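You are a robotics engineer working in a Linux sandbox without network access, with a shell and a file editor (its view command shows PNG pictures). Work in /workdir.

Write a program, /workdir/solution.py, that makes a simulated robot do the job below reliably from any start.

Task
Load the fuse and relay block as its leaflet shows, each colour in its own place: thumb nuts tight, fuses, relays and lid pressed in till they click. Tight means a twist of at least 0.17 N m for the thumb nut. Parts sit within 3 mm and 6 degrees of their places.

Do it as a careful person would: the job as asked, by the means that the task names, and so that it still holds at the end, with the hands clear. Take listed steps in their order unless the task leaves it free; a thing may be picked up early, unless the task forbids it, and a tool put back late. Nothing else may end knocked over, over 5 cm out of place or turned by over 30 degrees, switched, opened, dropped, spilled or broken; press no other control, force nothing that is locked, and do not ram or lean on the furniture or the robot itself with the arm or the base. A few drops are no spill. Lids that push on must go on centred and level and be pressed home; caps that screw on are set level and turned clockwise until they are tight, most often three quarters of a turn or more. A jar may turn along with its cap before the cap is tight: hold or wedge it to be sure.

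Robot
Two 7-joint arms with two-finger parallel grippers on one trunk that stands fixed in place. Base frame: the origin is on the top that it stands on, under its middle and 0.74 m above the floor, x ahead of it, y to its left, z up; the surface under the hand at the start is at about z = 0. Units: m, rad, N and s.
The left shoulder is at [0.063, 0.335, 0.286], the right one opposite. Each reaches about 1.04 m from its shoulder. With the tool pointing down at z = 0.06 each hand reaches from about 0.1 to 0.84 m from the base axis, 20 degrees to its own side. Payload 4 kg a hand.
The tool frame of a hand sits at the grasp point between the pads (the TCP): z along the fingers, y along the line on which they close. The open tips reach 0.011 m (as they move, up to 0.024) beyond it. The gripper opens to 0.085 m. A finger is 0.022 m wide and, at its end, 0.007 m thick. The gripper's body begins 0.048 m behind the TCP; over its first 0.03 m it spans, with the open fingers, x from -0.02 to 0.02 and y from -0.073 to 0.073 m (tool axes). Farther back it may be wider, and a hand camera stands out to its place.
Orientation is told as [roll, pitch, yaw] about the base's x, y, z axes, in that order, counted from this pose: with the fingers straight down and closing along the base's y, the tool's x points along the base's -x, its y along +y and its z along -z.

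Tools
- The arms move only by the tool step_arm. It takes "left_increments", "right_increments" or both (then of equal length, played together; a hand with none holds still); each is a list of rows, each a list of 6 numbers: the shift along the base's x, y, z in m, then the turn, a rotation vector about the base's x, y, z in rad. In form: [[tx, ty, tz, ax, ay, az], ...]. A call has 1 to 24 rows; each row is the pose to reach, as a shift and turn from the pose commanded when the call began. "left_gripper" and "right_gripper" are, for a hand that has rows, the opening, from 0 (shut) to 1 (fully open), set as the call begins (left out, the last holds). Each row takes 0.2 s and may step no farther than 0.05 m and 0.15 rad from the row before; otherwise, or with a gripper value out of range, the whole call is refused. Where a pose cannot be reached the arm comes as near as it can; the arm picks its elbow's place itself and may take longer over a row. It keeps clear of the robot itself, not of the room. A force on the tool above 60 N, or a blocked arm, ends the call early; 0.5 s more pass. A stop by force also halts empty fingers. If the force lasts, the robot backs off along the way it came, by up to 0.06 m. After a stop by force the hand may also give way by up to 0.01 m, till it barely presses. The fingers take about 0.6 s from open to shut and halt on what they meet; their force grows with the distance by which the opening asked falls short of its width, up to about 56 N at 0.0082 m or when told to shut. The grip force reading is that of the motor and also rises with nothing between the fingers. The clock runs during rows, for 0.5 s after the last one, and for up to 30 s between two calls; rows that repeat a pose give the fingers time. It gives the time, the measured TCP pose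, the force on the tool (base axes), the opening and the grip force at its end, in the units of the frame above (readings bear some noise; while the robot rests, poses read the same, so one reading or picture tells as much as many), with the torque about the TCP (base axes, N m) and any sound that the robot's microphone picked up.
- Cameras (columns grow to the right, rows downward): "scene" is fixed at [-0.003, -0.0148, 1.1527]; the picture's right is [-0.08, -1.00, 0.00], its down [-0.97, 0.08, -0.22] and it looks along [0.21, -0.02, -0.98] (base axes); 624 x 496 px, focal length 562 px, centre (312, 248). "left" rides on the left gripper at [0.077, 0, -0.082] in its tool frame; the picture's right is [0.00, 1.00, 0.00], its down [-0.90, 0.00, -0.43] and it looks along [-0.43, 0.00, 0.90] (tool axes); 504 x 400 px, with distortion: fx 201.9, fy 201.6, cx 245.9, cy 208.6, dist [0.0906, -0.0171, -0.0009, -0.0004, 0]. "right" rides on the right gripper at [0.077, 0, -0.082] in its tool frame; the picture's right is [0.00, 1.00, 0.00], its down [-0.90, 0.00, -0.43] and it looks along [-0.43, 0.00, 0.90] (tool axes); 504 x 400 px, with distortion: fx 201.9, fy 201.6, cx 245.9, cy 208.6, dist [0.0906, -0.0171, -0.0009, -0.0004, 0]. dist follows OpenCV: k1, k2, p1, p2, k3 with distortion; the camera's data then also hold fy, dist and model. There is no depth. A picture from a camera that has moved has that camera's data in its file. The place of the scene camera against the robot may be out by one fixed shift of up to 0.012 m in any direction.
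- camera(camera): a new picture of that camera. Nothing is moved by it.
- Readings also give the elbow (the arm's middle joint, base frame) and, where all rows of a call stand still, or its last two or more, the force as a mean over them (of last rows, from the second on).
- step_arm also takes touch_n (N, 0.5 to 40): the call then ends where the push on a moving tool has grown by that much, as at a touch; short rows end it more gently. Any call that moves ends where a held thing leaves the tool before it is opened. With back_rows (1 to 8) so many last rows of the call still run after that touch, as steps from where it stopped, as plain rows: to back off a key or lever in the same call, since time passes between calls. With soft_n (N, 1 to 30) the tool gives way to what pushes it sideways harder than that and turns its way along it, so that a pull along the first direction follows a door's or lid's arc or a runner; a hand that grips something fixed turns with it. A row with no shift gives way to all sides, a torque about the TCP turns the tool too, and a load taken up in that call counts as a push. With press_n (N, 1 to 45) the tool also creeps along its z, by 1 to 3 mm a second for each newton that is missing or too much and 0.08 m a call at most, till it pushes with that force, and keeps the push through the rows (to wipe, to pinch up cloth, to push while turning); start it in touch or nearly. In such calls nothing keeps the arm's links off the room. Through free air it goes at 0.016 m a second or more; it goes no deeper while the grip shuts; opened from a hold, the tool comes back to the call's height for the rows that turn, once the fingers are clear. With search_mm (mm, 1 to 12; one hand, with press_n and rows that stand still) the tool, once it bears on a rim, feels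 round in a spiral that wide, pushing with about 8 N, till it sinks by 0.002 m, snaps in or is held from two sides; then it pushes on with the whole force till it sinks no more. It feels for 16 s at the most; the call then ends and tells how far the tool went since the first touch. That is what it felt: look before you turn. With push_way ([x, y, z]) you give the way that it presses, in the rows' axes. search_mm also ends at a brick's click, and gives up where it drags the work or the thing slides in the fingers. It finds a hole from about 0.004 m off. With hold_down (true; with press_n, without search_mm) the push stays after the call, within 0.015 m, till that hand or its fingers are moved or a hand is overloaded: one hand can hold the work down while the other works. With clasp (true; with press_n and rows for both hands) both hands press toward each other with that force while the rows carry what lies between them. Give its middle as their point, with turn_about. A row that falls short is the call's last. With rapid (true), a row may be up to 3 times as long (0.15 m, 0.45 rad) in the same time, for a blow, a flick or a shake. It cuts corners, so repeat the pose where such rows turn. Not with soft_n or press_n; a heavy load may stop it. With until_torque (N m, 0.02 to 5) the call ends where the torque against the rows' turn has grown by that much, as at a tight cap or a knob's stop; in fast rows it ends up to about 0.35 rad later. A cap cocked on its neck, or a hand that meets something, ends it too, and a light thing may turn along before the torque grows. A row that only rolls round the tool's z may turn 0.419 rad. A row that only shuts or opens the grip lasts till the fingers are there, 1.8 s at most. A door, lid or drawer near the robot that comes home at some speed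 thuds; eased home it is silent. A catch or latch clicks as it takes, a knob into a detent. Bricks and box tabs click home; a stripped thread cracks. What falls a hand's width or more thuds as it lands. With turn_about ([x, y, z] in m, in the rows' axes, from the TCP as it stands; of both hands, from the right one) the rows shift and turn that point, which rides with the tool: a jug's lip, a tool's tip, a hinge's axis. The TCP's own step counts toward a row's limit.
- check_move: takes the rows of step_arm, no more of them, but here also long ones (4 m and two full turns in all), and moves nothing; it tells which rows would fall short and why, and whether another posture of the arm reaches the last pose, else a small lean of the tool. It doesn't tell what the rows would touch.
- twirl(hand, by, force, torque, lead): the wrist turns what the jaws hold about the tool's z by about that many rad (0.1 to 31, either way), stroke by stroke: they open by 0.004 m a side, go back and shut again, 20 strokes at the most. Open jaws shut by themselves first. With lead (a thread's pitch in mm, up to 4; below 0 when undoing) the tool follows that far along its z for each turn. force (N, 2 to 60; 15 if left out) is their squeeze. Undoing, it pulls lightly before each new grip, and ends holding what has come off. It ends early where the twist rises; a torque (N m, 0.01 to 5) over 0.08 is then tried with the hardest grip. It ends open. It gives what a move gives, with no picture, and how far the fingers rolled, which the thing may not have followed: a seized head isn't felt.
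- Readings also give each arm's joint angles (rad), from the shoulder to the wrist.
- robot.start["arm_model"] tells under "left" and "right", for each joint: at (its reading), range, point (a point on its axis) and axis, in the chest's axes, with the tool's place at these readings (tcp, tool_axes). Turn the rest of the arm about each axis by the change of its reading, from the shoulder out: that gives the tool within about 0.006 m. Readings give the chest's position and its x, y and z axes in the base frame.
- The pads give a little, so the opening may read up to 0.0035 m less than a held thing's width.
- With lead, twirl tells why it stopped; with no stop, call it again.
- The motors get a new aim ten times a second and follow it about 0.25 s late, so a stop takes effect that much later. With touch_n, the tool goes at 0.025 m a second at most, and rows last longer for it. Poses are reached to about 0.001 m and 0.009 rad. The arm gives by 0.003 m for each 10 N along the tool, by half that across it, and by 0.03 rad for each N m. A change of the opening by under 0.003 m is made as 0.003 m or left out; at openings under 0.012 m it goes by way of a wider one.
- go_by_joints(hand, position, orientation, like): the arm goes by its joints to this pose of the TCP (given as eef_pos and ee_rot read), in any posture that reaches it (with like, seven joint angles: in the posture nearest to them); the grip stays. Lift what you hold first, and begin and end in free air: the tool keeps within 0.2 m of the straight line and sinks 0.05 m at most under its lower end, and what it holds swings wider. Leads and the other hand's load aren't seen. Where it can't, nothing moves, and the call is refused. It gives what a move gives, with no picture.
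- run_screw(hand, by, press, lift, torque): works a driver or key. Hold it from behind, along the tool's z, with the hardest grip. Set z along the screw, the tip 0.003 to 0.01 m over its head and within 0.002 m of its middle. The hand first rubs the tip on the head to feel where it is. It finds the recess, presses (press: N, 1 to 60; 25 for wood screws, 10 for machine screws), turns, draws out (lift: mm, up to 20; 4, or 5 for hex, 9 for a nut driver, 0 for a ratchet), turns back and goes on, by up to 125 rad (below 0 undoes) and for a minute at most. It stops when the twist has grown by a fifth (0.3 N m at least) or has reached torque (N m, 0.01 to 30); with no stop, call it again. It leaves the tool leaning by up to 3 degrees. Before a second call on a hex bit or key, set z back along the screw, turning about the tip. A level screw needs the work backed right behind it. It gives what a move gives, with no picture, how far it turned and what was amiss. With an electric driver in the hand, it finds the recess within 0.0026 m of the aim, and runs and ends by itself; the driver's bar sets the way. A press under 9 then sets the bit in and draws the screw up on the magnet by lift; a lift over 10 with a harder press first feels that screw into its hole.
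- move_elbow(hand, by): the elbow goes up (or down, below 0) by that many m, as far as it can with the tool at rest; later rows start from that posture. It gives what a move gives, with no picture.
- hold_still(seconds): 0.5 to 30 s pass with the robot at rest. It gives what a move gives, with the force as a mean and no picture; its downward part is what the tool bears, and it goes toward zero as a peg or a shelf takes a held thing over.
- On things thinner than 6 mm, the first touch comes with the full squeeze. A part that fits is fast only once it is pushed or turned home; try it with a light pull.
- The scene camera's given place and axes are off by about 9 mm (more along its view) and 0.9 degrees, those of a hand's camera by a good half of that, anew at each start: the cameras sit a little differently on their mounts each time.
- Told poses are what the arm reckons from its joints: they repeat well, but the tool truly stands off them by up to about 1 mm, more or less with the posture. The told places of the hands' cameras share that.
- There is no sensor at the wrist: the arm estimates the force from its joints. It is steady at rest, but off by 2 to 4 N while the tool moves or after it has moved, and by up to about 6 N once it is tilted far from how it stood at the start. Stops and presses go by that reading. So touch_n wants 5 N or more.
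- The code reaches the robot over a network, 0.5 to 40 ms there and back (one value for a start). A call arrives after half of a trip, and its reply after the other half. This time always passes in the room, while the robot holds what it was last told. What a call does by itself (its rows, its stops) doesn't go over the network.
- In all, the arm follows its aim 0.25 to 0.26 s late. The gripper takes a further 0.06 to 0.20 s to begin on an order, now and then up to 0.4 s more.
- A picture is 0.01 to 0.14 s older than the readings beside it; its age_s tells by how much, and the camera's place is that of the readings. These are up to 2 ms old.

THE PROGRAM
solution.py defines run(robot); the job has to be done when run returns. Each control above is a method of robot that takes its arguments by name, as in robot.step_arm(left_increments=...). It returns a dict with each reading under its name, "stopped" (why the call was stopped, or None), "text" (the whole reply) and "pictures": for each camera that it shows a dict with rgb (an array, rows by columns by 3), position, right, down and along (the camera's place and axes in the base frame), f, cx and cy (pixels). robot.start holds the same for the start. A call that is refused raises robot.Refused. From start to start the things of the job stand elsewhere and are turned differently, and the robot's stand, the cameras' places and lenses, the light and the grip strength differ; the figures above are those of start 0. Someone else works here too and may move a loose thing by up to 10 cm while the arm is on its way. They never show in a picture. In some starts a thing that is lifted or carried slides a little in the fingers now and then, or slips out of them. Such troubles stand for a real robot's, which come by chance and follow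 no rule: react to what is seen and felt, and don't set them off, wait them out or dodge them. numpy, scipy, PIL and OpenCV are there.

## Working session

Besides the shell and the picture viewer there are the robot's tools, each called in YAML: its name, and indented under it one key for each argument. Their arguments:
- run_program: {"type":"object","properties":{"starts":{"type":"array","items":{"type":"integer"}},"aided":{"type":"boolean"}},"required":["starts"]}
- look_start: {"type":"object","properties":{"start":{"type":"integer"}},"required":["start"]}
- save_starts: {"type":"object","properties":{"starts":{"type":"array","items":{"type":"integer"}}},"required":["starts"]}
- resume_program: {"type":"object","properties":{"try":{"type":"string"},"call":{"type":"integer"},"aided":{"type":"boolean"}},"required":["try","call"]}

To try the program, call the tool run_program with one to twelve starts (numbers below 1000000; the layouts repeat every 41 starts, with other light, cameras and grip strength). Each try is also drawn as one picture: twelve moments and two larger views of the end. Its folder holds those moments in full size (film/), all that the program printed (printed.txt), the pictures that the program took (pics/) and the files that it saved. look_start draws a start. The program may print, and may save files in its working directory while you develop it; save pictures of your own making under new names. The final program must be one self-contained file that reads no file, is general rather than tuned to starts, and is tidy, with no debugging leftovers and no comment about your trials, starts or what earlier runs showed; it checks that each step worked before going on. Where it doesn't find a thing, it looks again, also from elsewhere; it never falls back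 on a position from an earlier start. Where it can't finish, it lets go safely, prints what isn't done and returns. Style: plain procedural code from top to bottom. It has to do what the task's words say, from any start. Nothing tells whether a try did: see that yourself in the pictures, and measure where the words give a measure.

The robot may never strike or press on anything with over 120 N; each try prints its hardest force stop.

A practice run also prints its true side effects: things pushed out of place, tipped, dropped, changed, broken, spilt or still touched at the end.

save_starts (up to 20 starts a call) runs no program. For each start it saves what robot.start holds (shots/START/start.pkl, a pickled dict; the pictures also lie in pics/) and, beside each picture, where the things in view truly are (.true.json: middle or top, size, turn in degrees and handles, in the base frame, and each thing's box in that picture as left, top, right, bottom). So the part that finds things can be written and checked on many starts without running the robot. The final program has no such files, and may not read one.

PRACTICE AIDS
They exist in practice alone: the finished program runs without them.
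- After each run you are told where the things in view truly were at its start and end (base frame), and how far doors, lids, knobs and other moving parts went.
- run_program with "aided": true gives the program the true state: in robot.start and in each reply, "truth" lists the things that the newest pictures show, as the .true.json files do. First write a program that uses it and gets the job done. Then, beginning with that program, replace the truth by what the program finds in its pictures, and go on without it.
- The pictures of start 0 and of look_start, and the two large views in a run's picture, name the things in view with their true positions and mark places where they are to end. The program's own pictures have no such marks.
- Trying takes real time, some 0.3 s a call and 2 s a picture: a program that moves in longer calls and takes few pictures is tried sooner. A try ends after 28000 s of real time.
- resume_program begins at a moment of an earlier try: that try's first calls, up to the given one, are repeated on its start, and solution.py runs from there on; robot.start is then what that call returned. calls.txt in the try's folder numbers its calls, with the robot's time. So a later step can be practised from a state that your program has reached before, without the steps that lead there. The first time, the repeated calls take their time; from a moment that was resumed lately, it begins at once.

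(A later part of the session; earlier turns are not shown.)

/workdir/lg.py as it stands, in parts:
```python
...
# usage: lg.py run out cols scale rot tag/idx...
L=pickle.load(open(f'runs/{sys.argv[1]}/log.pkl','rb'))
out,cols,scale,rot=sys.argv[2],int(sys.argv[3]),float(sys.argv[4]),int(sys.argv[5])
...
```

View /workdir/v/a.png

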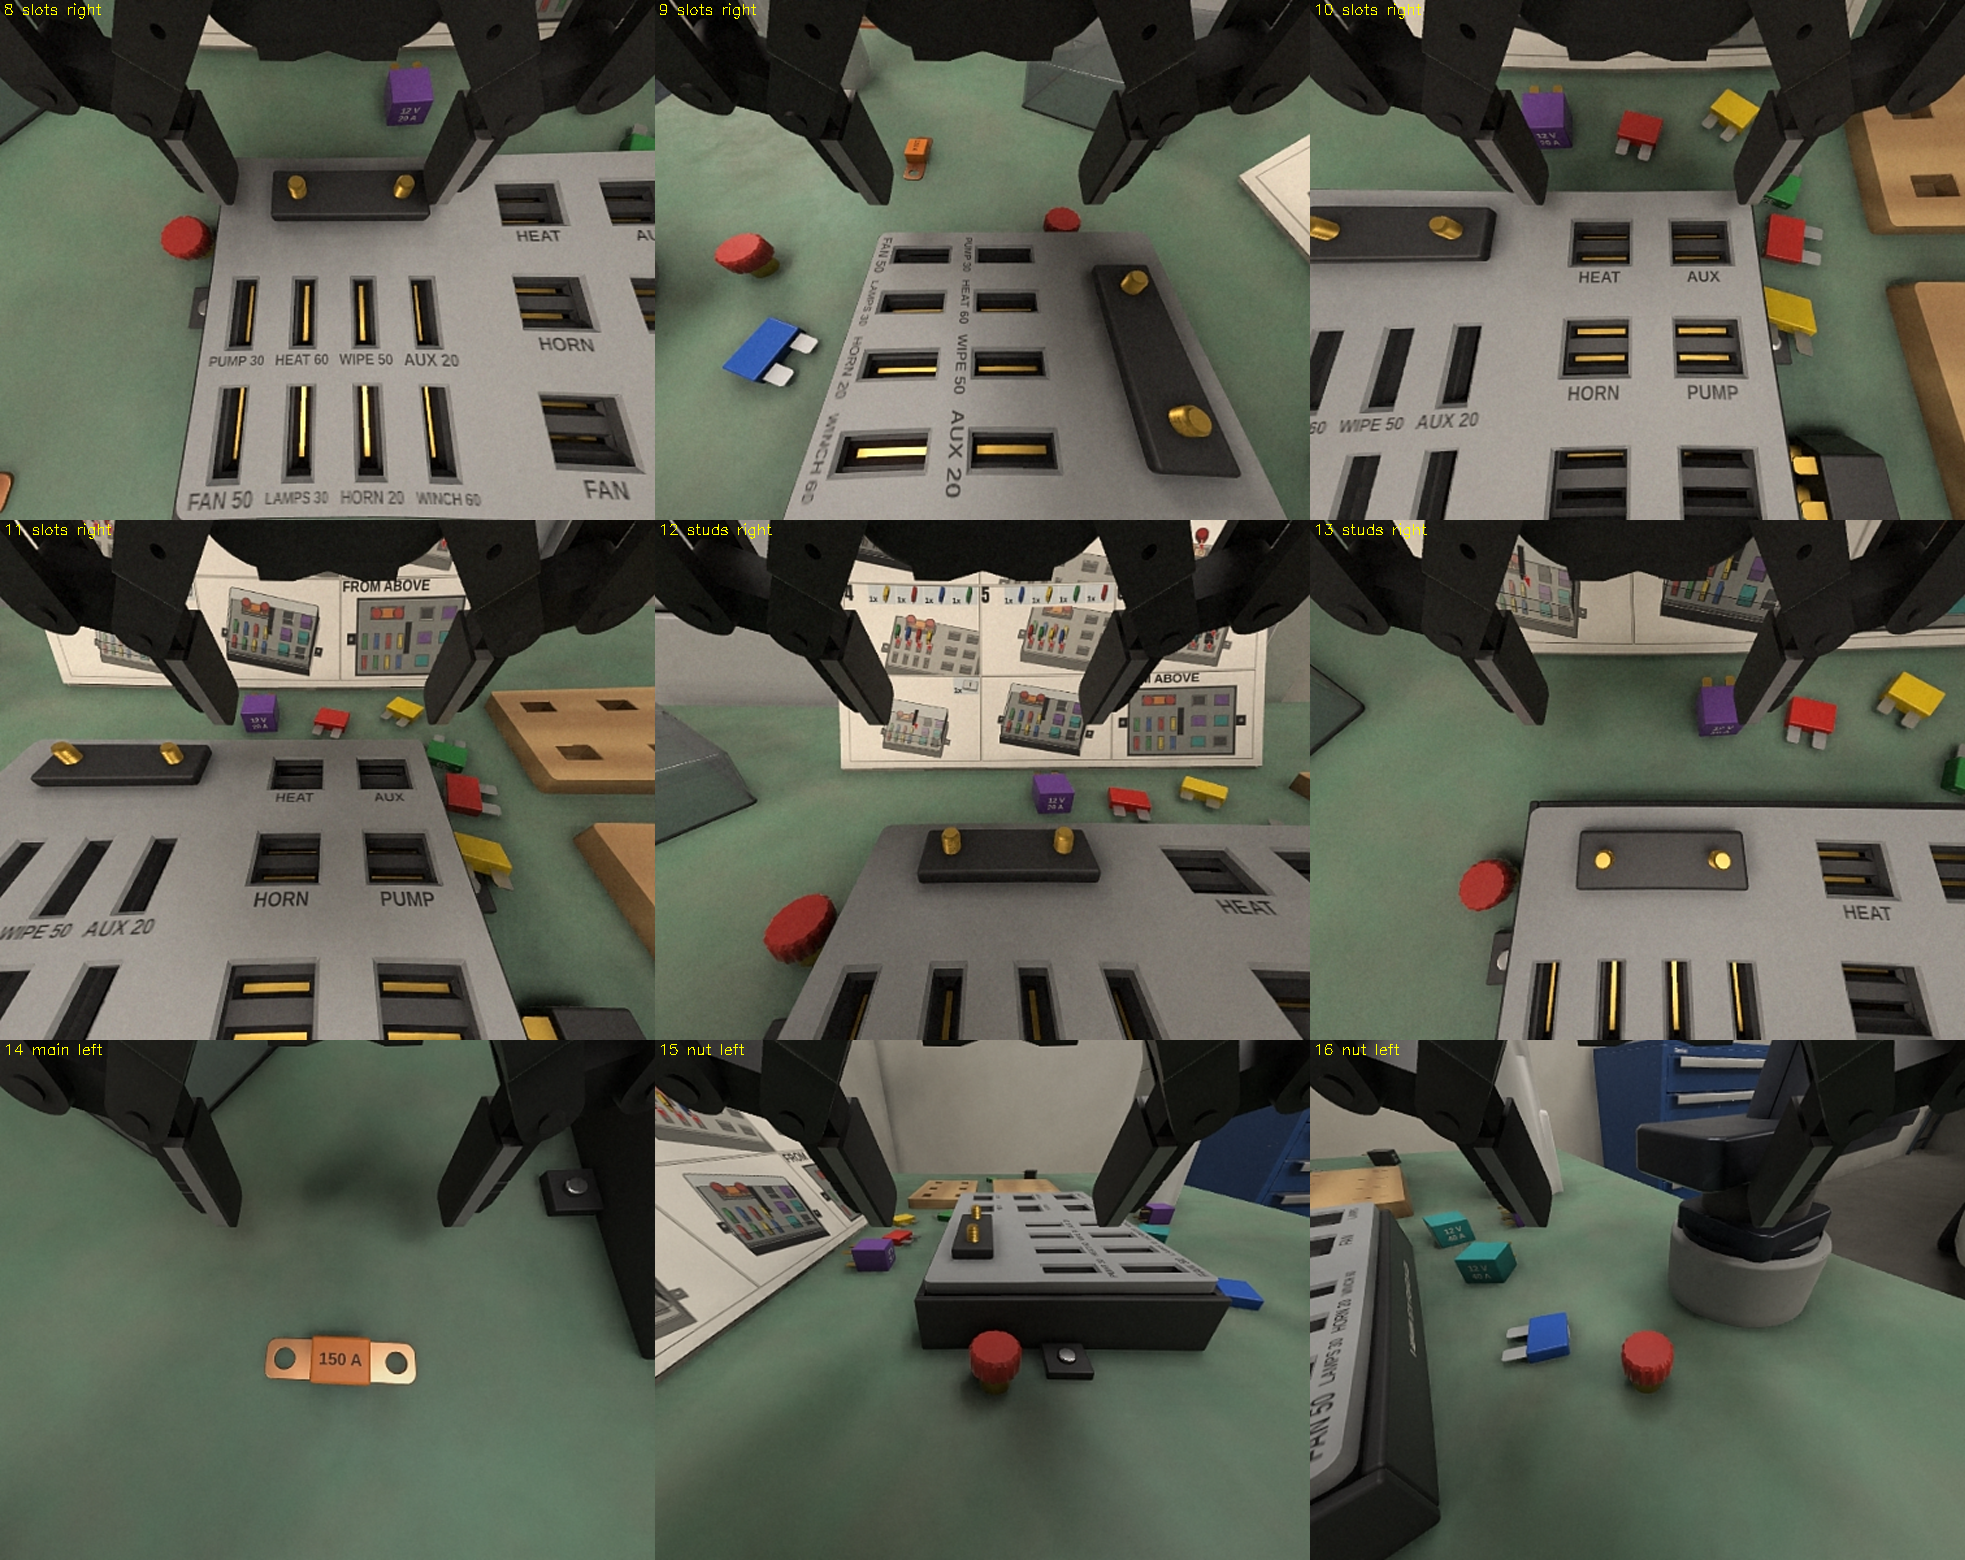

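View /workdir/v/b.png

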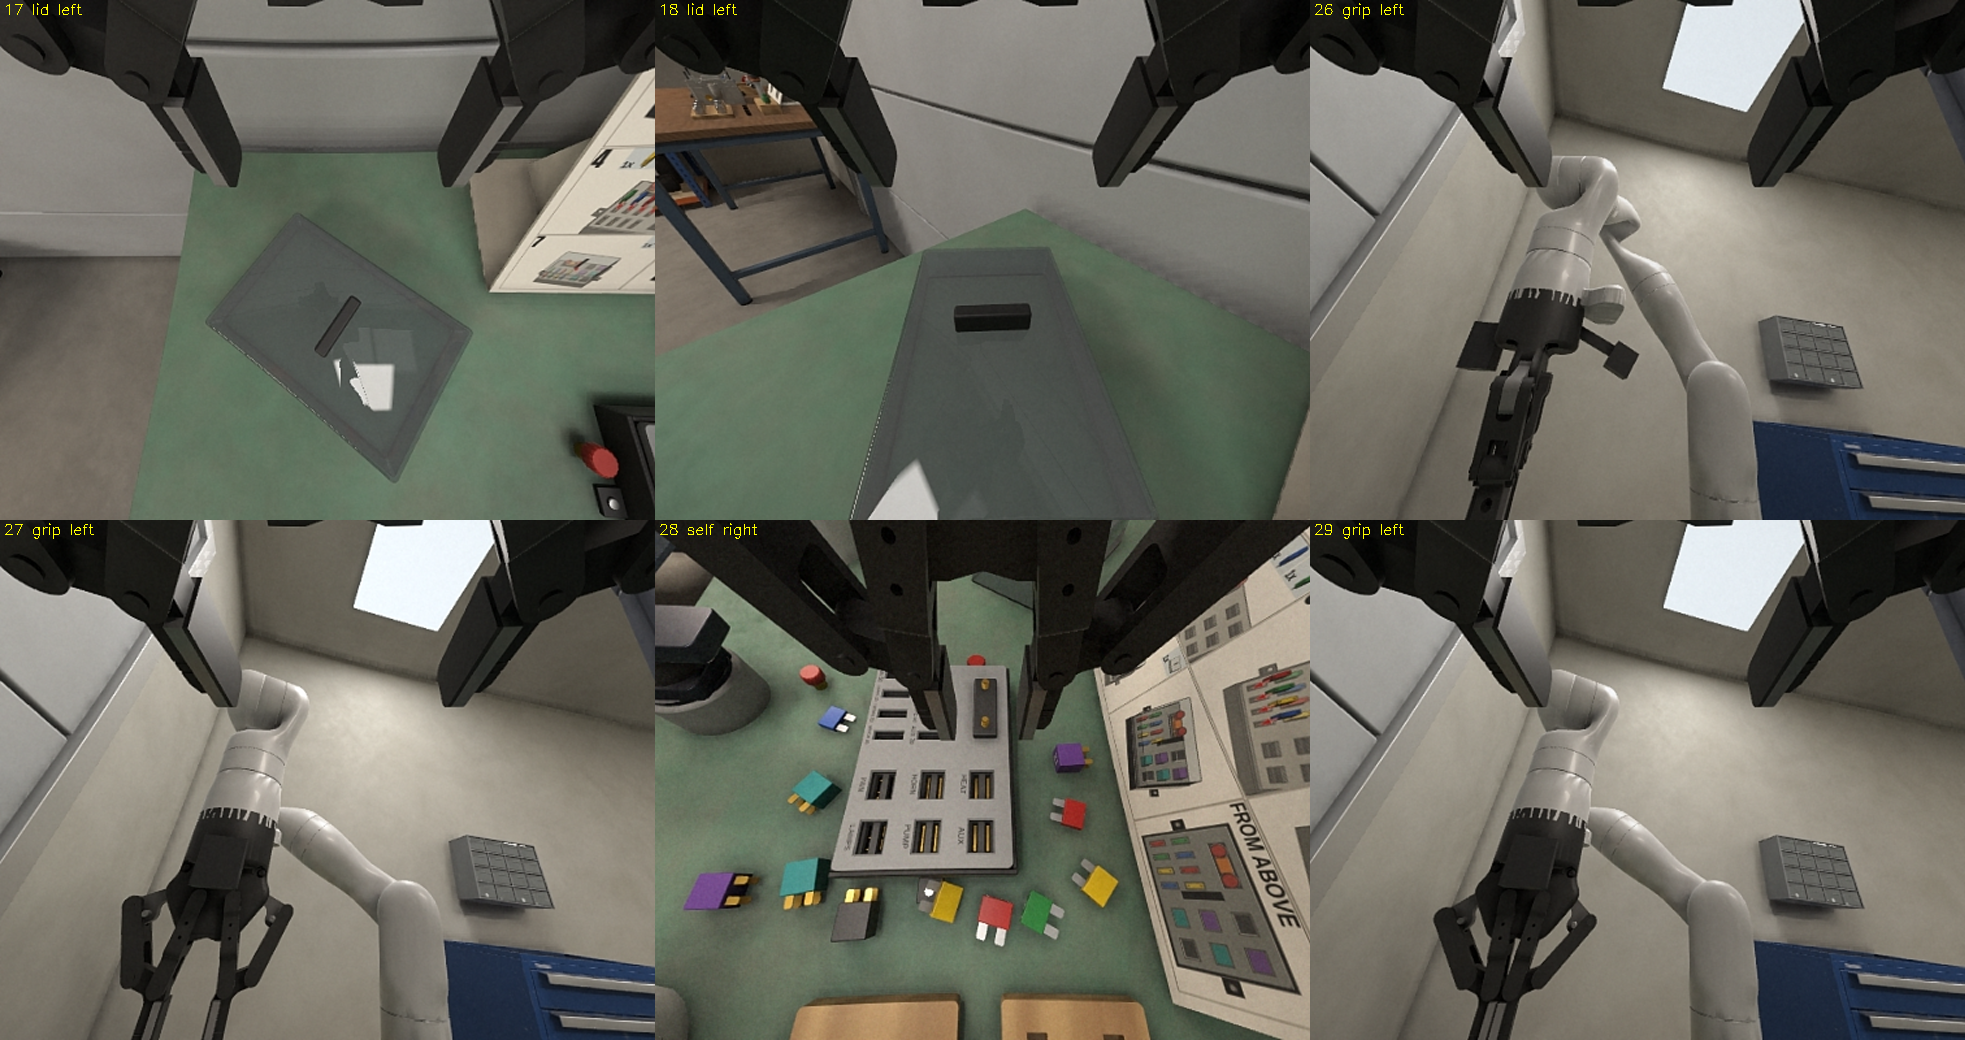

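```bash
cd /workdir; cat > crop.py <<'E'
import sys,pickle,cv2,numpy as np
# usage: crop.py run out cols scale idx:x0,y0,x1,y1 ...
L=pickle.load(open(f'runs/{sys.argv[1]}/log.pkl','rb'))
out,cols,scale=sys.argv[2],int(sys.argv[3]),float(sys.argv[4])
ims=[]
for a in sys.argv[5:]:
    k,b=a.split(':'); b=[int(x) for x in b.split(',')]
    im=L[int(k)]['pic']['rgb'][b[1]:b[3],b[0]:b[2],::-1]
    im=(255*(im/255.)**0.7).astype(np.uint8)
    im=cv2.resize(np.ascontiguousarray(im),None,fx=scale,fy=scale,interpolation=cv2.INTER_CUBIC)
    for x in range((b[0]+9)//10*10,b[2],10): cv2.putText(im,str(x),(int((x-b[0]+.5)*scale)-10,10),0,0.33,(0,255,255)); cv2.line(im,(int((x-b[0]+.5)*scale),12),(int((x-b[0]+.5)*scale),18),(0,255,255))
    for y in range((b[1]+9)//10*10,b[3],10): cv2.putText(im,str(y),(0,int((y-b[1]+.5)*scale)+3),0,0.33,(0,255,255)); cv2.line(im,(22,int((y-b[1]+.5)*scale)),(28,int((y-b[1]+.5)*scale)),(0,255,255))
    ims.append(im)
h=max(i.shape[0] for i in ims);w=max(i.shape[1] for i in ims)
rows=(len(ims)+cols-1)//cols
M=np.zeros((rows*h,cols*w,3),np.uint8)
for k,i in enumerate(ims): M[k//cols*h:k//cols*h+i.shape[0],k%cols*w:k%cols*w+i.shape[1]]=i
cv2.imwrite(out,M)
E
python3 crop.py 006_start0 v/a.png 3 5 9:180,20,380,140 8:0,20,130,200 11:100,0,230,170 15:150,120,330,280 12:150,100,320,180 14:170,120,310,190 | true;  python3 crop.py 006_start0 v/a.png 2 5 9:180,20,370,140 11:130,0,320,140 15:130,110,320,280 12:140,100,330,180
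```

```text
(no output)
```

View /workdir/v/a.png

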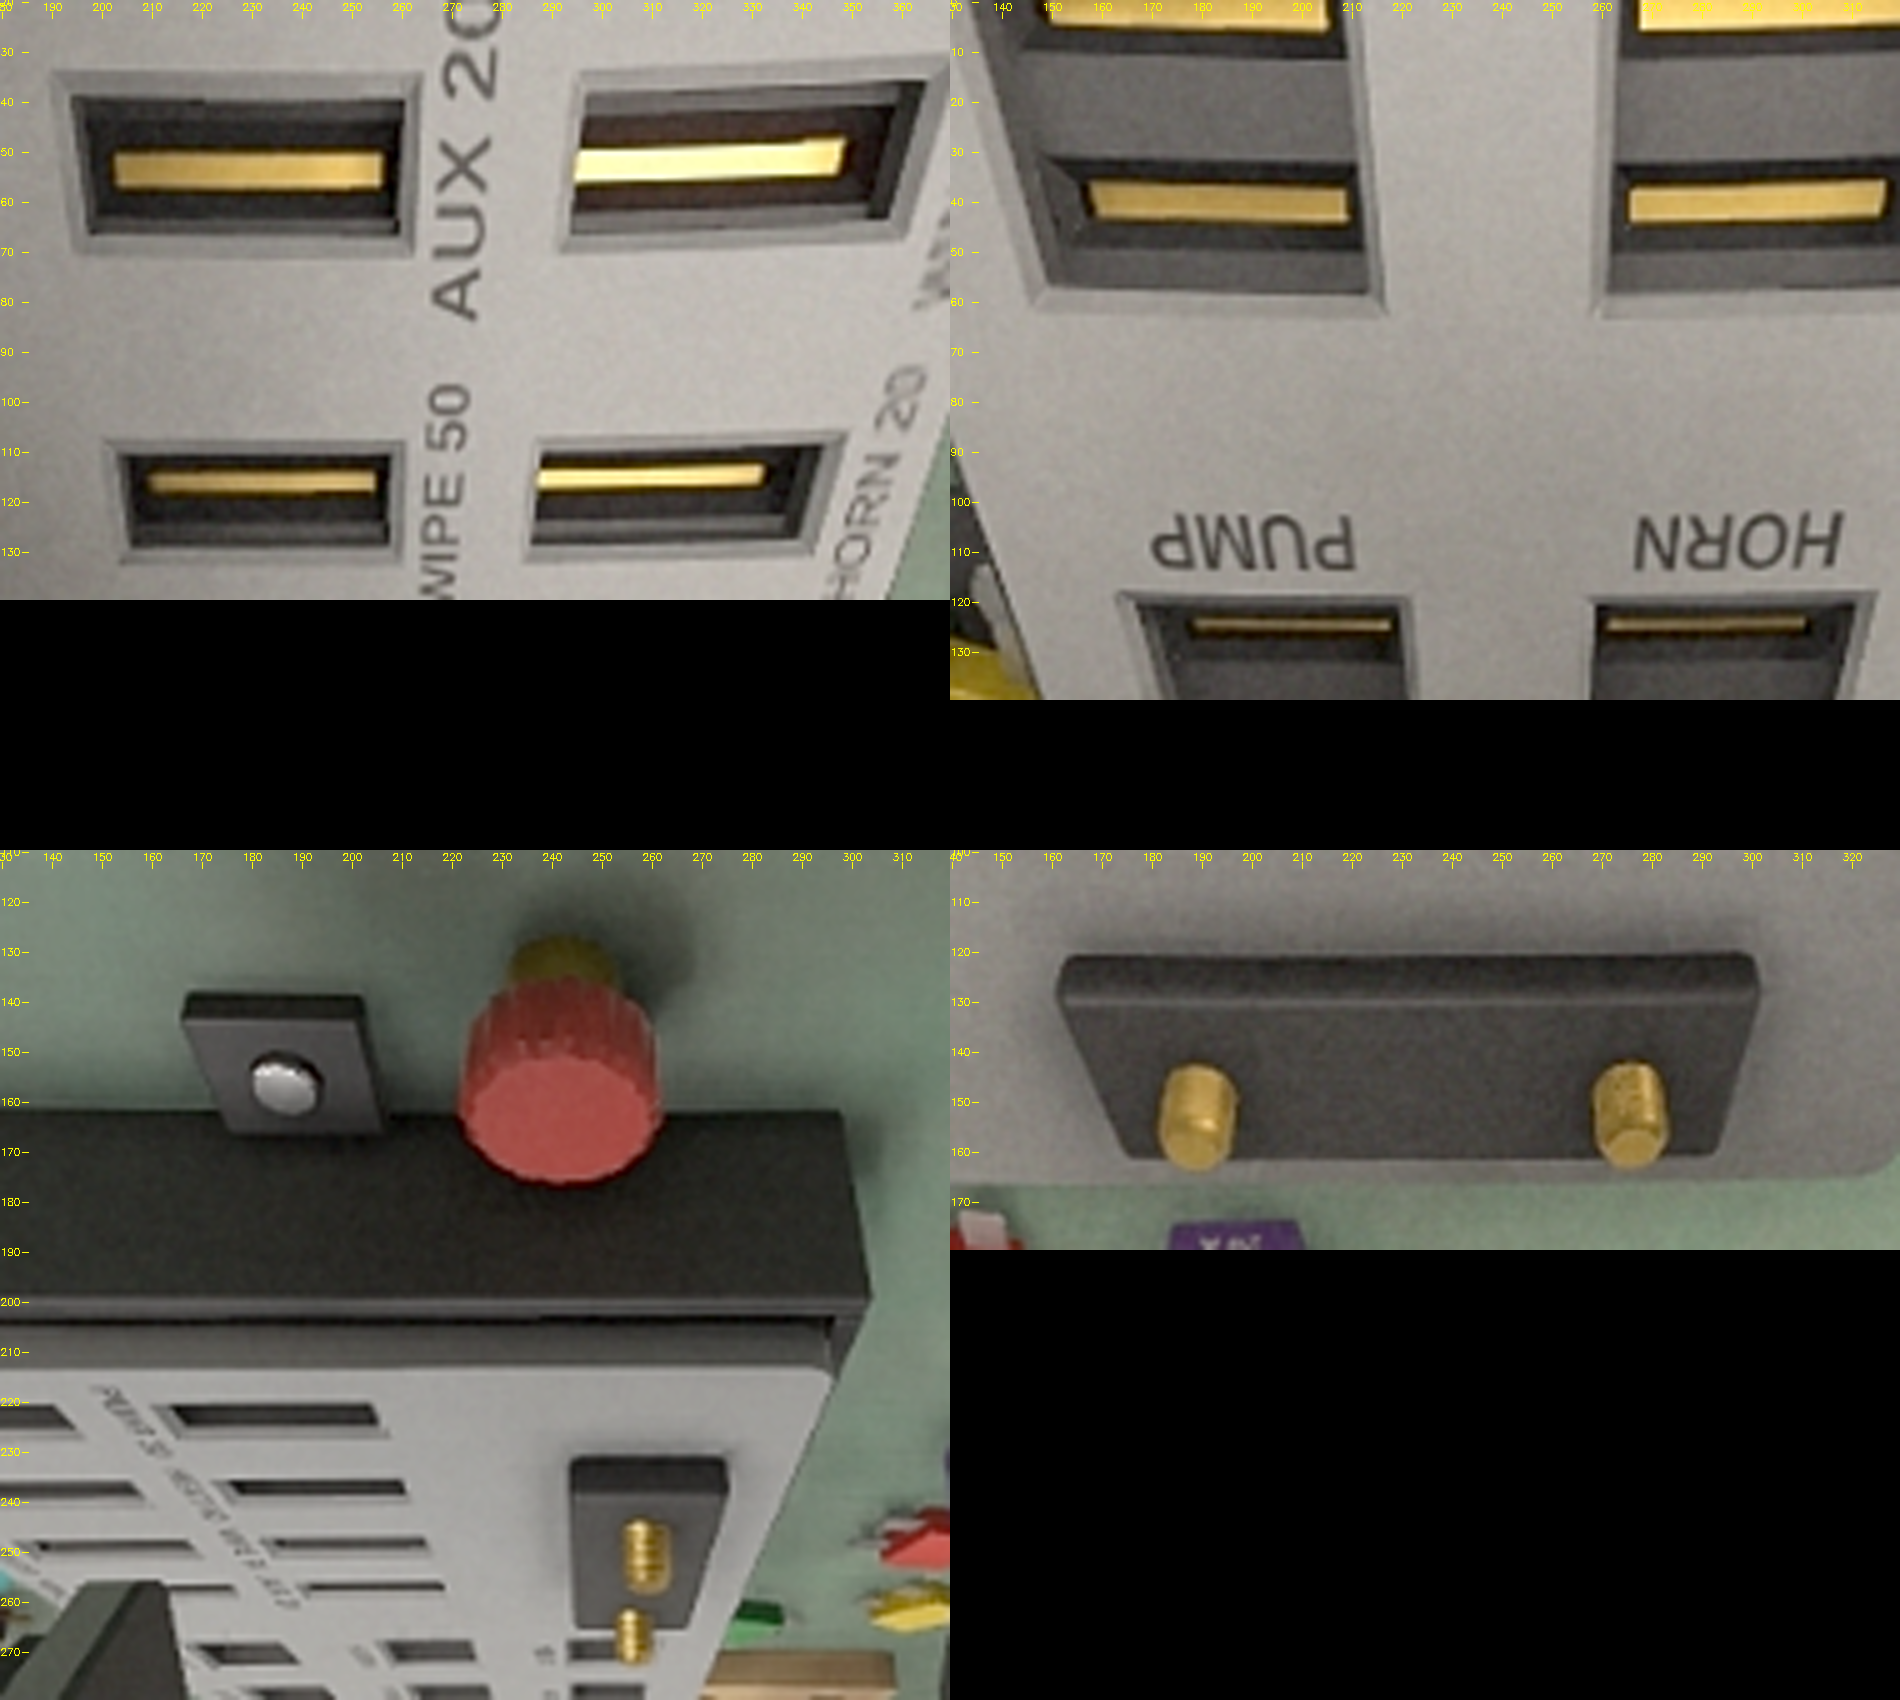

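```bash
cd /workdir; cat > vis.py <<'E'
import numpy as np,cv2,pickle
from scipy.spatial.transform import Rotation as Rot
from scipy.ndimage import map_coordinates
from scipy.optimize import least_squares
def camof(p,corr=np.zeros(6)):
    R=np.stack([p['right'],p['down'],p['along']],1); u,_,v=np.linalg.svd(R); R=u@v
    return dict(p=np.array(p['position'])+R@corr[:3],R=R@Rot.from_rotvec(corr[3:6]).as_matrix(),fx=p['f'],fy=p.get('fy',p['f']),cx=p['cx'],cy=p['cy'],dist=np.array(p.get('dist',np.zeros(5)),float))
def proj(c,P):
    d=(np.asarray(P)-c['p'])@c['R']; z=np.maximum(d[...,2],1e-4); x=d[...,0]/z; y=d[...,1]/z
    k1,k2,p1,p2,k3=c['dist']; r2=np.minimum(x*x+y*y,3.0); k=1+r2*(k1+r2*(k2+r2*k3))
    return np.stack([c['fx']*(x*k+2*p1*x*y+p2*(r2+2*x*x))+c['cx'],c['fy']*(y*k+p1*(r2+2*y*y)+2*p2*x*y)+c['cy']],-1)
def ray(c,uv):
    uv=np.asarray(uv,float); K=np.array([[c['fx'],0,c['cx']],[0,c['fy'],c['cy']],[0,0,1]])
    n=cv2.undistortPointsIter(uv.reshape(-1,1,2),K,c['dist'],None,None,(3,30,1e-6)).reshape(uv.shape)
    return np.concatenate([n,np.ones(n.shape[:-1]+(1,))],-1)@c['R'].T
def hit(c,uv,z):
    d=ray(c,uv); return c['p']+d*((z-c['p'][2])/d[...,2])[...,None]
def rect(c,rgb,x0,x1,y0,y1,z,res):
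    X,Y=np.meshgrid(np.arange(x1,x0,-res),np.arange(y1,y0,-res),indexing='ij')
    uv=proj(c,np.stack([X,Y,X*0+z],-1)).astype('f')
    return cv2.remap(rgb,uv[...,0],uv[...,1],cv2.INTER_CUBIC)
def tri(cs,uvs):
    A=np.zeros((3,3));b=np.zeros(3)
    for c,uv in zip(cs,uvs):
        d=ray(c,np.array([uv]))[0]; d/=np.linalg.norm(d); M=np.eye(3)-np.outer(d,d); A+=M;b+=M@c['p']
    return np.linalg.solve(A,b)
E
cat > t3.py <<'E'
from vis import *
L=pickle.load(open('runs/006_start0/log.pkl','rb'))
for z in (0.04,):
  for k in (0,1,2,3,4,5,6,7):
    p=L[k]['pic']; c=camof(p); g=rect(c,p['rgb'],0.18,0.38,-0.24,0.06,z,0.0005).mean(2)
    m=(g<0.62*np.percentile(g[100:300,100:500],70)).astype(np.uint8)
    n,lab,st,ce=cv2.connectedComponentsWithStats(m)
    o=[(round(380-ce[i,1]*.5,1),round(60-ce[i,0]*.5,1),st[i,3]*.5,st[i,2]*.5) for i in range(1,n) if 600<st[i,4]<4000]
    if k==0: 
        for a in o: print(*a)
    print(k,len(o),np.mean(o,0))
E
python3 t3.py
```

```text
324.1 -129.2 24.5 29.5
324.0 -178.8 23.5 30.0
275.7 -129.5 23.5 30.0
275.7 -179.2 24.0 29.5
269.7 9.9 31.5 11.0
270.3 -17.5 31.0 11.0
270.5 -45.1 31.0 11.5
269.6 -72.8 31.0 11.0
224.6 9.8 31.5 11.5
224.1 -45.2 31.5 11.0
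223.9 -72.9 31.5 11.5
224.3 -17.8 31.0 10.5
227.3 -178.8 24.5 30.5
226.9 -129.1 24.5 30.0
0 14 [259.33571429 -84.01428571  28.17857143  19.17857143]
1 16 [249.06875 -83.525    27.09375  23.03125]
2 18 [270.35       -86.73888889  28.          21.44444444]
3 15 [262.81333333 -74.32        27.9         18.76666667]
4 15 [254.26       -77.72        27.23333333  23.93333333]
5 14 [257.67142857 -68.13571429  28.5         18.        ]
6 13 [263.45384615 -92.53846154  28.65384615  20.19230769]
7 15 [260.68       -74.78666667  27.9         18.4       ]
```

```bash
cd /workdir; cat > t3.py <<'E'
from vis import *
np.set_printoptions(precision=2,suppress=True,linewidth=160)
L=pickle.load(open('runs/006_start0/log.pkl','rb'))
# params: cx,cy,yaw,z, fx0,fx1, fy0,fdy, fw(x),fh(y), rx0,rdx, ry0,rdy, rw,rh
def rects(q):
    o=[]
    for x in (q[4],q[5]):
        for j in range(4): o.append((x,q[6]-j*q[7],q[8],q[9]))
    for i in range(3):
        for j in range(2): o.append((q[10]-i*q[11],q[12]-j*q[13],q[14],q[15]))
    return o
def edges(q):
    P=[];N=[]
    for x,y,w,h in rects(q):
        for s in(-1,1):
            for t in np.linspace(-.36,.36,max(2,int(h/.005))): P.append((x+s*w/2,y+t*h,0));N.append((s,0,0))
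            for t in np.linspace(-.36,.36,max(2,int(w/.005))): P.append((x+t*w,y+s*h/2,0));N.append((0,s,0))
    R=Rot.from_euler('z',q[2]).as_matrix()
    return np.array(P)@R.T+[q[0],q[1],q[3]],np.array(N,float)@R.T
def meas(c,g,P,N,rng):
    uv=proj(c,P); T=np.cross(N,[0,0,1]); t=proj(c,P+T*1e-4)-uv; n=np.stack([t[:,1],-t[:,0]],1); n/=np.linalg.norm(n,axis=1)[:,None]
    n*=np.sign(((proj(c,P+N*1e-4)-uv)*n).sum(1))[:,None]
    s=np.arange(-rng-1,rng+1.01,.25); Q=uv[:,None]+s[None,:,None]*n[:,None]
    v=map_coordinates(g,[Q[...,1],Q[...,0]],order=3,mode='nearest')
    d=v[:,8:]-v[:,:-8]; d=d*(v[:,:-8]<0.68*v[:,8:]); i=d.argmax(1); i=np.clip(i,1,d.shape[1]-2); a=np.arange(len(i))
    d=v[:,8:]-v[:,:-8]
    den=d[a,i-1]-2*d[a,i]+d[a,i+1]; off=np.clip(.5*(d[a,i-1]-d[a,i+1])/np.minimum(den,-1e-6),-1,1)
    view=c['p']-P; view/=np.linalg.norm(view,axis=1)[:,None]
    ok=(d[a,i]>25)&(uv[:,0]>5)&(uv[:,0]<498)&(uv[:,1]>5)&(uv[:,1]<245)&((view*N).sum(1)<0.75*view[:,2])
    return uv+n*(s[4:-4][i]+off*.25)[:,None],n,ok
def pre(rgb): return rgb[...,2].astype(float)
for cam,ks in(('right',list(range(14))),('left',list(range(19,26)))):
    q=np.array([.28,-.085,0,.04,-.010,-.056,.095,.0275,.031,.011,.044,.0485,-.044,.0495,.0243,.030]); x=np.r_[q,np.zeros(6)]
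    for rng in(6,4,3,2,1.5,1.5):
        P,N=edges(x[:16]); M=[meas(camof(L[k]['pic'],x[16:]),pre(L[k]['pic']['rgb']),P,N,rng) for k in ks]
        def res(x):
            P,N=edges(x[:16]); return np.concatenate([((proj(camof(L[k]['pic'],x[16:]),P)-m[0])*m[1]).sum(1)[m[2]] for k,m in zip(ks,M)]+[[(x[4]+.01)*1e4,(x[6]-.095)*1e4]])
        r=least_squares(res,x,loss='soft_l1',f_scale=.3,x_scale=1e-3); x=r.x
    print(cam,x*1e3,np.median(abs(r.fun)),len(r.fun))
    np.save(f'corr0_{cam}.npy',x[16:])
    for k,m in zip(ks,M):
        P,N=edges(x[:16]); c=camof(L[k]['pic'],x[16:])
        r=least_squares(lambda t:((proj(c,P+t)-m[0])*m[1]).sum(1)[m[2]],np.zeros(3),loss='soft_l1',f_scale=.3,x_scale=1e-3)
        print(k,m[2].sum(),r.x*1e3,round(np.median(abs(r.fun)),3))
E
python3 t3.py
```

```text
Traceback (most recent call last):
  File "/workdir/t3.py", line 38, in <module>
    r=least_squares(res,x,loss='soft_l1',f_scale=.3,x_scale=1e-3); x=r.x
  File "/workdir/t3.py", line 37, in res
    P,N=edges(x[:16]); return np.concatenate([((proj(camof(L[k]['pic'],x[16:]),P)-m[0])*m[1]).sum(1)[m[2]] for k,m in zip(ks,M)]+[[(x[4]+.01)*1e4,(x[6]-.095)*1e4]])
                                                ~~~~~~~~~~~~~~~~~~~~~~~~~~~~~~~~~^~~~~
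ValueError: operands could not be broadcast together with shapes (200,2) (248,2) 
```

```bash
cd /workdir; sed -i 's/max(2,int(h\/.005))/(2 if h<.02 else 5)/; s/max(2,int(w\/.005))/5/' t3.py; python3 t3.py
```

```text
right [280.18 -85.55  -0.57  42.68 -10.   -55.84  95.    27.9   29.88   9.71  43.81  48.91 -45.67  49.95  22.93  28.96  -1.34   4.56  -4.24  14.27  -2.36   2.95] 0.27059162170253065 2432
0 232 [ 0.27  0.04 -0.21] 0.262
1 231 [ 0.05 -0.01 -0.07] 0.181
2 232 [-0.23  0.04  0.21] 0.173
3 202 [-0.18  0.   -0.4 ] 0.203
4 217 [ 0.07 -0.1  -0.01] 0.209
5 224 [-0.   -0.13 -0.13] 0.314
6 223 [0.03 0.19 0.43] 0.272
7 187 [-0.24 -0.12  0.58] 0.165
8 166 [ 0.07 -0.15  0.05] 0.169
9 112 [-0.05 -0.01  0.02] 0.167
10 142 [-0.23  0.33 -0.25] 0.257
11 139 [ 0.18 -0.28 -0.08] 0.175
12 45 [-0.08  0.42  0.06] 0.134
13 78 [ 0.37  0.03 -0.2 ] 0.162Traceback (most recent call last):
  File "/workdir/t3.py", line 38, in <module>
    r=least_squares(res,x,loss='soft_l1',f_scale=.3,x_scale=1e-3); x=r.x
    return func(*args, **kwargs)
    result = trf(vector_fun.fun, vector_fun.jac, x0, f0, J0, lb, ub, ftol, xtol,
                 gtol, max_nfev, x_scale, loss_function, tr_solver,
                 tr_options.copy(), verbose, callback=callback_wrapped)
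    return trf_no_bounds(
        fun, jac, x0, f0, J0, ftol, xtol, gtol, max_nfev, x_scale,
        loss_function, tr_solver, tr_options, verbose, callback=callback)
    f_new = fun(x_new)
    self._update_fun()
    ~~~~~~~~~~~~~~~~^^
    self.f = self.fun_wrapped(xp_copy(self.x))
             ~~~~~~~~~~~~~~~~^^^^^^^^^^^^^^^^^
    return np.atleast_1d(self.fun(x))
                         ~~~~~~~~^^^
    return self.f(x, *self.args, **self.kwargs)
           ~~~~~~^^^^^^^^^^^^^^^^^^^^^^^^^^^^^^
  File "/workdir/t3.py", line 37, in res
    P,N=edges(x[:16]); return np.concatenate([((proj(camof(L[k]['pic'],x[16:]),P)-m[0])*m[1]).sum(1)[m[2]] for k,m in zip(ks,M)]+[[(x[4]+.01)*1e4,(x[6]-.095)*1e4]])
                                                ~~~~~~~~~~~~~~~~~~~~~~~~~~~~~~~~~^~~~~
ValueError: operands could not be broadcast together with shapes (196,2) (232,2) 
```

```bash
cd /workdir; cat > t4.py <<'E'
from vis import *
np.set_printoptions(precision=1,suppress=True,linewidth=160)
L=pickle.load(open('runs/006_start0/log.pkl','rb')); cr=np.load('corr0_right.npy')
C=lambda k: camof(L[k]['pic'],cr)
def grid(im,x1,y1,res):
    im=(255*(im/255.)**0.7).astype(np.uint8)[...,::-1].copy()
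    for y in np.arange(np.floor(y1*100)/100,-1,-.01):
        u=int(round((y1-y)/res)); cv2.line(im,(u,0),(u,8),(0,255,255)); cv2.putText(im,'%d'%round(y*1e3),(u-10,20),0,.33,(0,255,255))
    for x in np.arange(np.floor(x1*100)/100,0,-.01):
        u=int(round((x1-x)/res)); cv2.line(im,(0,u),(8,u),(0,255,255)); cv2.putText(im,'%d'%round(x*1e3),(10,u+3),0,.33,(0,255,255))
    return im
# deck outline by height: look for the height at which the labels agree
for z in (.0425,.043,.0435,.044,.0445,.045):
    ims=[rect(C(k),L[k]['pic']['rgb'],.243,.252,-.085,.02,z,.0003).mean(2) for k in (0,1,2,3,4,5,6,7,8,9)]
    ims=[(i-cv2.GaussianBlur(i,(0,0),6)) for i in ims]; ims=[i/i.std() for i in ims]
    print(z,np.mean(ims,0).std())
a=grid(rect(C(0),L[0]['pic']['rgb'],.185,.375,-.25,.08,.044,.00035),.375,.08,.00035)
b=grid(rect(C(13),L[13]['pic']['rgb'],.30,.375,-.10,.065,.050,.000175),.375,.065,.000175)
c=grid(rect(C(12),L[12]['pic']['rgb'],.30,.375,-.10,.065,.050,.000175),.375,.065,.000175)
d=grid(rect(C(5),L[5]['pic']['rgb'],.185,.375,-.25,.08,.044,.00035),.375,.08,.00035)
cv2.imwrite('v/a.png',np.vstack([np.hstack([a,d]),np.hstack([b,c])]))
E
python3 t4.py
```

```text
0.0425 0.6086394311831312
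0.043 0.6700192121305939
0.0435 0.7355062203997809
0.044 0.7898821287209349
0.0445 0.813731622696326
0.045 0.7962058983791341
```

View /workdir/v/a.png

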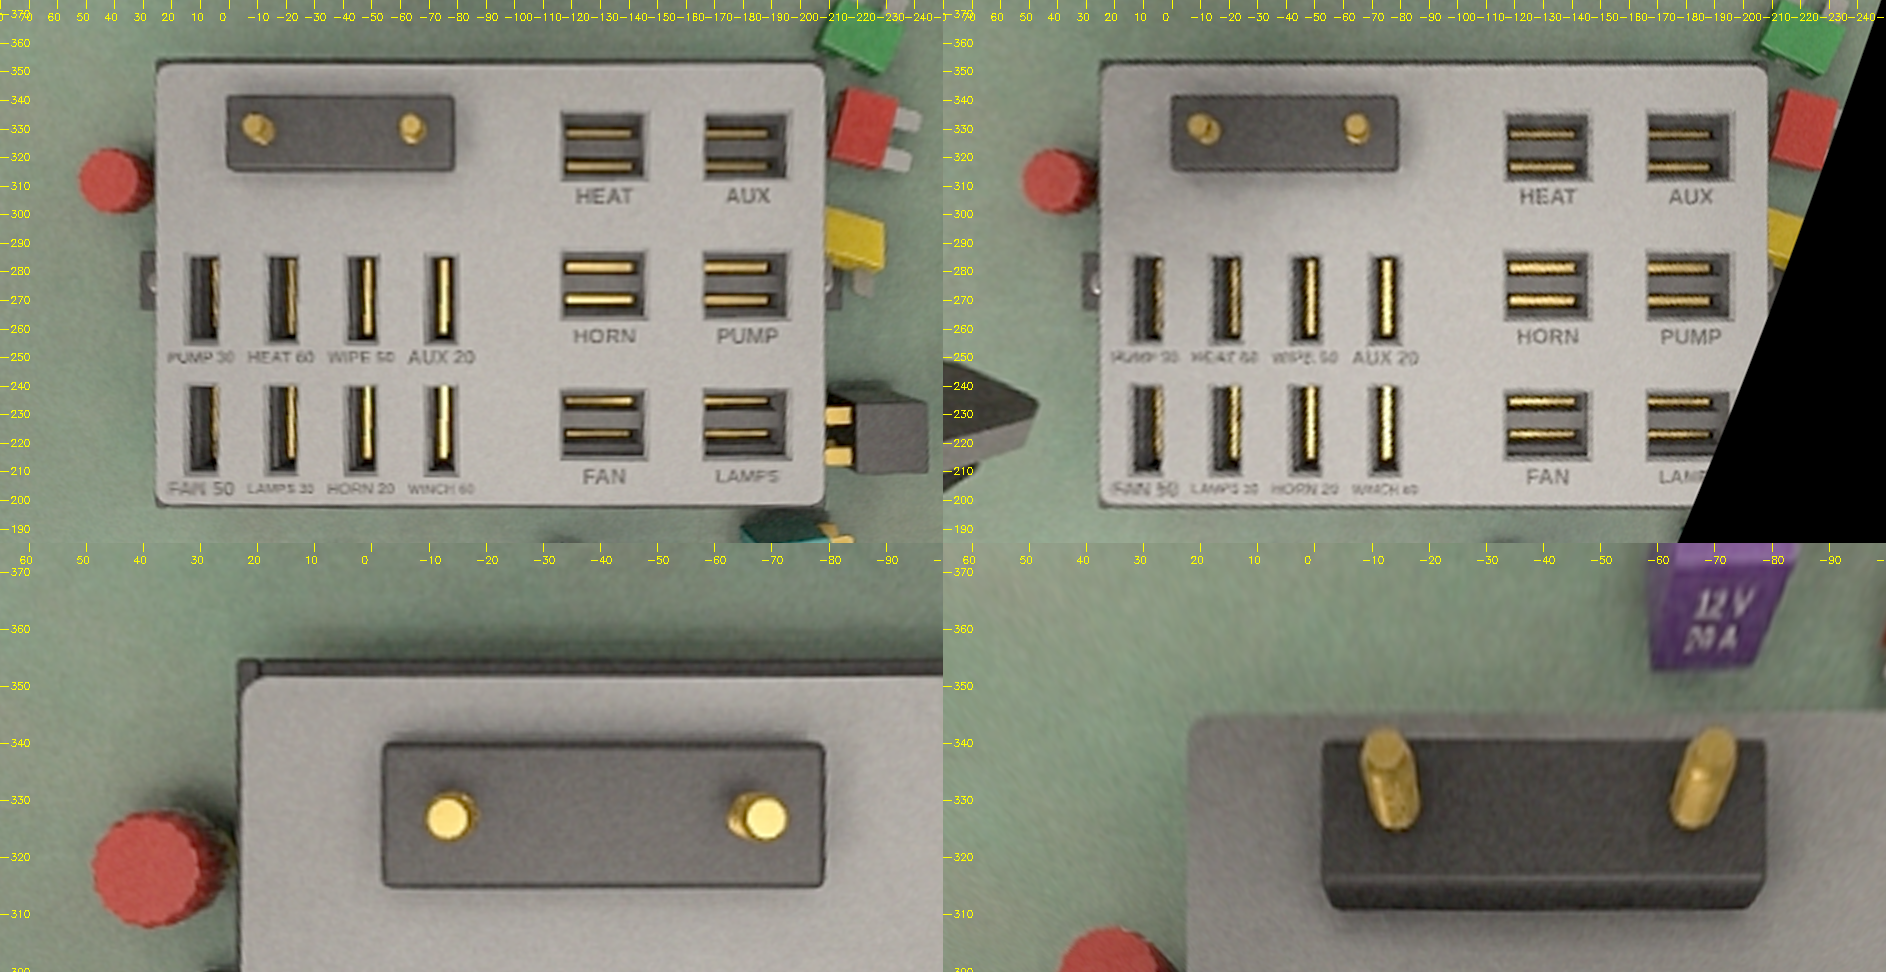

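```bash
cd /workdir; cat > t5.py <<'E'
import pickle,numpy as np
from scipy.spatial.transform import Rotation as Rot
np.set_printoptions(precision=3,suppress=True,linewidth=160)
d=pickle.load(open('shots/0/start.pkl','rb')); L=pickle.load(open('runs/006_start0/log.pkl','rb'))
def fk(h,q):
    m=d['arm_model'][h]; R=np.eye(3);t=np.array(d['chest position']); P=[];A=[]
    for i in range(7):
        a=np.array(m['axis'][i]);a/=np.linalg.norm(a);p=np.array(m['point'][i])
        P.append(R@p+t);A.append(R@a)
        Q=Rot.from_rotvec(a*(q[i]-m['at'][i])).as_matrix(); t=t+R@(p-Q@p); R=R@Q
    return R@m['tcp']+t,R@np.array(m['tool_axes']).T,np.array(P),np.array(A)
for h in('left','right'):
    print(h,*fk(h,np.zeros(7)),sep='\n')
Ns=[];Qs=[]
for e in L[:14]:
    q=np.array(e['S']['right_joint angles']); p,R,P,A=fk('right',q)
    J=np.hstack([np.cross(A,p-P),A]).T; n=np.linalg.svd(J)[2][-1]; n*=np.sign(n[2])
    u=P[5]-P[1];u/=np.linalg.norm(u); e0=np.array([0,0,1.])-u*u[2]; e0/=np.linalg.norm(e0); ee=P[3]-P[1]
    print(q,n,(p-e['S']['right_eef_pos'])*1e3,round(np.degrees(np.arctan2(ee@np.cross(u,e0),ee@e0))))
    Ns.append(n);Qs.append(q)
Ns=np.array(Ns);Qs=np.array(Qs); b=(Ns*Qs).sum(1); print(b, b-Ns@d['right_joint angles'])
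for s in range(0,41,4):
    d=pickle.load(open(f'shots/{s}/start.pkl','rb')); print(d['left_joint angles'],d['right_joint angles'])
E
python3 t5.py
```

```text
left
[0.06  0.329 1.33 ]
[[-1. -0. -0.]
 [ 0. -1. -0.]
 [-0. -0.  1.]]
[[0.06  0.33  0.158]
 [0.06  0.335 0.286]
 [0.06  0.342 0.496]
 [0.06  0.335 0.707]
 [0.06  0.329 0.915]
 [0.06  0.329 1.021]
 [0.06  0.329 1.188]]
[[ 0.  0. -1.]
 [ 0.  1.  0.]
 [-0. -0.  1.]
 [ 0.  1.  0.]
 [-0. -0.  1.]
 [ 0.  1.  0.]
 [-0. -0.  1.]]
right
[ 0.06  -0.329  1.33 ]
[[-1. -0. -0.]
 [ 0. -1.  0.]
 [-0.  0.  1.]]
[[ 0.06  -0.33   0.158]
 [ 0.06  -0.335  0.286]
 [ 0.06  -0.342  0.496]
 [ 0.06  -0.335  0.707]
 [ 0.06  -0.329  0.915]
 [ 0.06  -0.329  1.021]
 [ 0.06  -0.329  1.188]]
[[ 0.  0.  1.]
 [ 0.  1.  0.]
 [ 0. -0. -1.]
 [ 0.  1. -0.]
 [ 0. -0. -1.]
 [ 0.  1. -0.]
 [ 0. -0. -1.]]
[-0.108  0.7   -1.169  1.822  0.562  1.164  1.887] [ 0.207 -0.357  0.581  0.006 -0.45  -0.26   0.471] [-0.026 -0.467 -0.046] 41
[-0.045  1.107 -1.07   1.337  0.452  1.567  2.154] [ 0.173 -0.319  0.646  0.008 -0.478 -0.198  0.428] [-0.155  0.34   0.067] 53
[ 0.115  0.286 -1.148  2.211  0.754  0.857  1.386] [ 0.392 -0.288  0.645  0.007 -0.345 -0.266  0.395] [0.147 0.481 0.247] 18
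[-0.817  0.904 -1.443  2.157  0.572  0.759  2.21 ] [ 0.037 -0.362  0.364  0.001 -0.553 -0.249  0.606] [ 0.158  0.139 -0.014] 57
[ 0.532  0.944 -0.866  1.33   0.648  1.703  1.737] [ 0.255 -0.271  0.697  0.012 -0.413 -0.267  0.366] [ 0.316 -0.109  0.332] 40
[ 0.176  0.866 -1.342  1.747  0.81   1.412  2.625] [ 0.104 -0.42   0.57   0.003 -0.397 -0.403  0.409] [ 0.415 -0.552  0.202] 54
[-0.353  0.326 -1.018  2.159  0.187  0.777  1.168] [ 0.392 -0.234  0.607  0.009 -0.434 -0.057  0.482] [0.126 0.175 0.486] 19
[-0.579  0.981 -1.88   2.309  1.026  0.99   2.918] [-0.223 -0.468  0.334 -0.003 -0.314 -0.559  0.457] [-0.431 -0.594 -0.093] 74
[ 0.143  0.899 -1.025  1.857  0.768  0.972  1.635] [ 0.228 -0.326  0.547  0.008 -0.488 -0.336  0.437] [0.81  0.3   0.251] 44
[ 0.147  0.949 -1.335  2.105  1.21   0.92   2.595] [ 0.107 -0.452  0.503  0.003 -0.349 -0.568  0.294] [ 0.077 -0.221  0.156] 56
[-0.197  0.843 -1.068  2.04   0.801  0.925  1.813] [ 0.23  -0.348  0.533  0.007 -0.449 -0.362  0.457] [0.376 0.306 0.269] 43
[ 0.22   0.429 -0.747  2.424  1.255  0.546  1.098] [ 0.488 -0.216  0.69   0.014 -0.216 -0.364  0.243] [0.226 0.204 0.536] 18
[ 0.71   0.586 -0.66   2.224  1.438  0.92   0.661] [ 0.473 -0.229  0.703  0.015 -0.139 -0.451  0.083] [-0.481  0.482  0.539] 21
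[ 0.066  0.997 -1.098  1.658  0.806  1.15   1.77 ] [ 0.187 -0.343  0.572  0.007 -0.493 -0.355  0.388] [ 0.518 -0.021  0.367] 50
[-0.607 -0.646 -0.703 -0.046 -0.794 -0.923 -0.375 -0.506 -0.795 -1.263 -0.759 -0.671 -0.788 -1.066] [ 0.024  0.052  0.216 -0.084  0.205  0.014 -0.026  0.029  0.005  0.112  0.004  0.759  1.133 -0.095]
[0.485, 0.211, -0.246, 1.477, 0.052, 1.461, 2.41] [-0.602, 0.599, -1.346, 1.456, 0.579, 1.541, 2.424]
[0.154, 0.257, 0.59, 1.714, -0.15, 1.216, -2.669] [0.843, 0.386, 0.009, 1.192, -0.005, 1.562, 2.307]
[0.028, 0.384, -0.695, 1.419, 0.244, 1.426, 2.423] [-0.689, 0.325, -1.326, 1.545, 0.314, 1.517, 2.499]
[-0.813, 0.592, -1.412, 1.656, 0.592, 1.408, 2.466] [0.637, 0.225, -0.073, 1.496, 0.014, 1.421, 2.429]
[-0.255, 0.077, 0.368, 1.644, -0.028, 1.426, -2.515] [0.874, 0.379, 0.066, 1.216, -0.024, 1.546, 2.328]
[0.11, 0.108, 0.508, 1.573, -0.054, 1.473, -2.74] [0.953, 0.45, 0.106, 1.161, -0.045, 1.534, 2.286]
[0.681, 0.518, 1.23, 1.567, -0.494, 1.407, -2.55] [0.354, 0.393, -0.323, 1.309, 0.122, 1.459, 2.473]
[0.564, 0.428, -0.091, 1.107, 0.037, 1.607, 2.498] [0.792, 0.199, 1.295, 1.602, -0.192, 1.487, -2.625]
[0.159, 0.323, -0.454, 1.442, 0.14, 1.408, 2.527] [-0.347, 0.515, -0.939, 1.48, 0.421, 1.356, 2.524]
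[-0.539, 0.328, -1.189, 1.539, 0.302, 1.482, 2.484] [-0.12, 0.319, -0.77, 1.449, 0.222, 1.463, 2.494]
[0.393, 0.408, -0.318, 1.157, 0.126, 1.593, 2.457] [-0.775, 0.595, -1.47, 1.525, 0.592, 1.55, 2.454]
```

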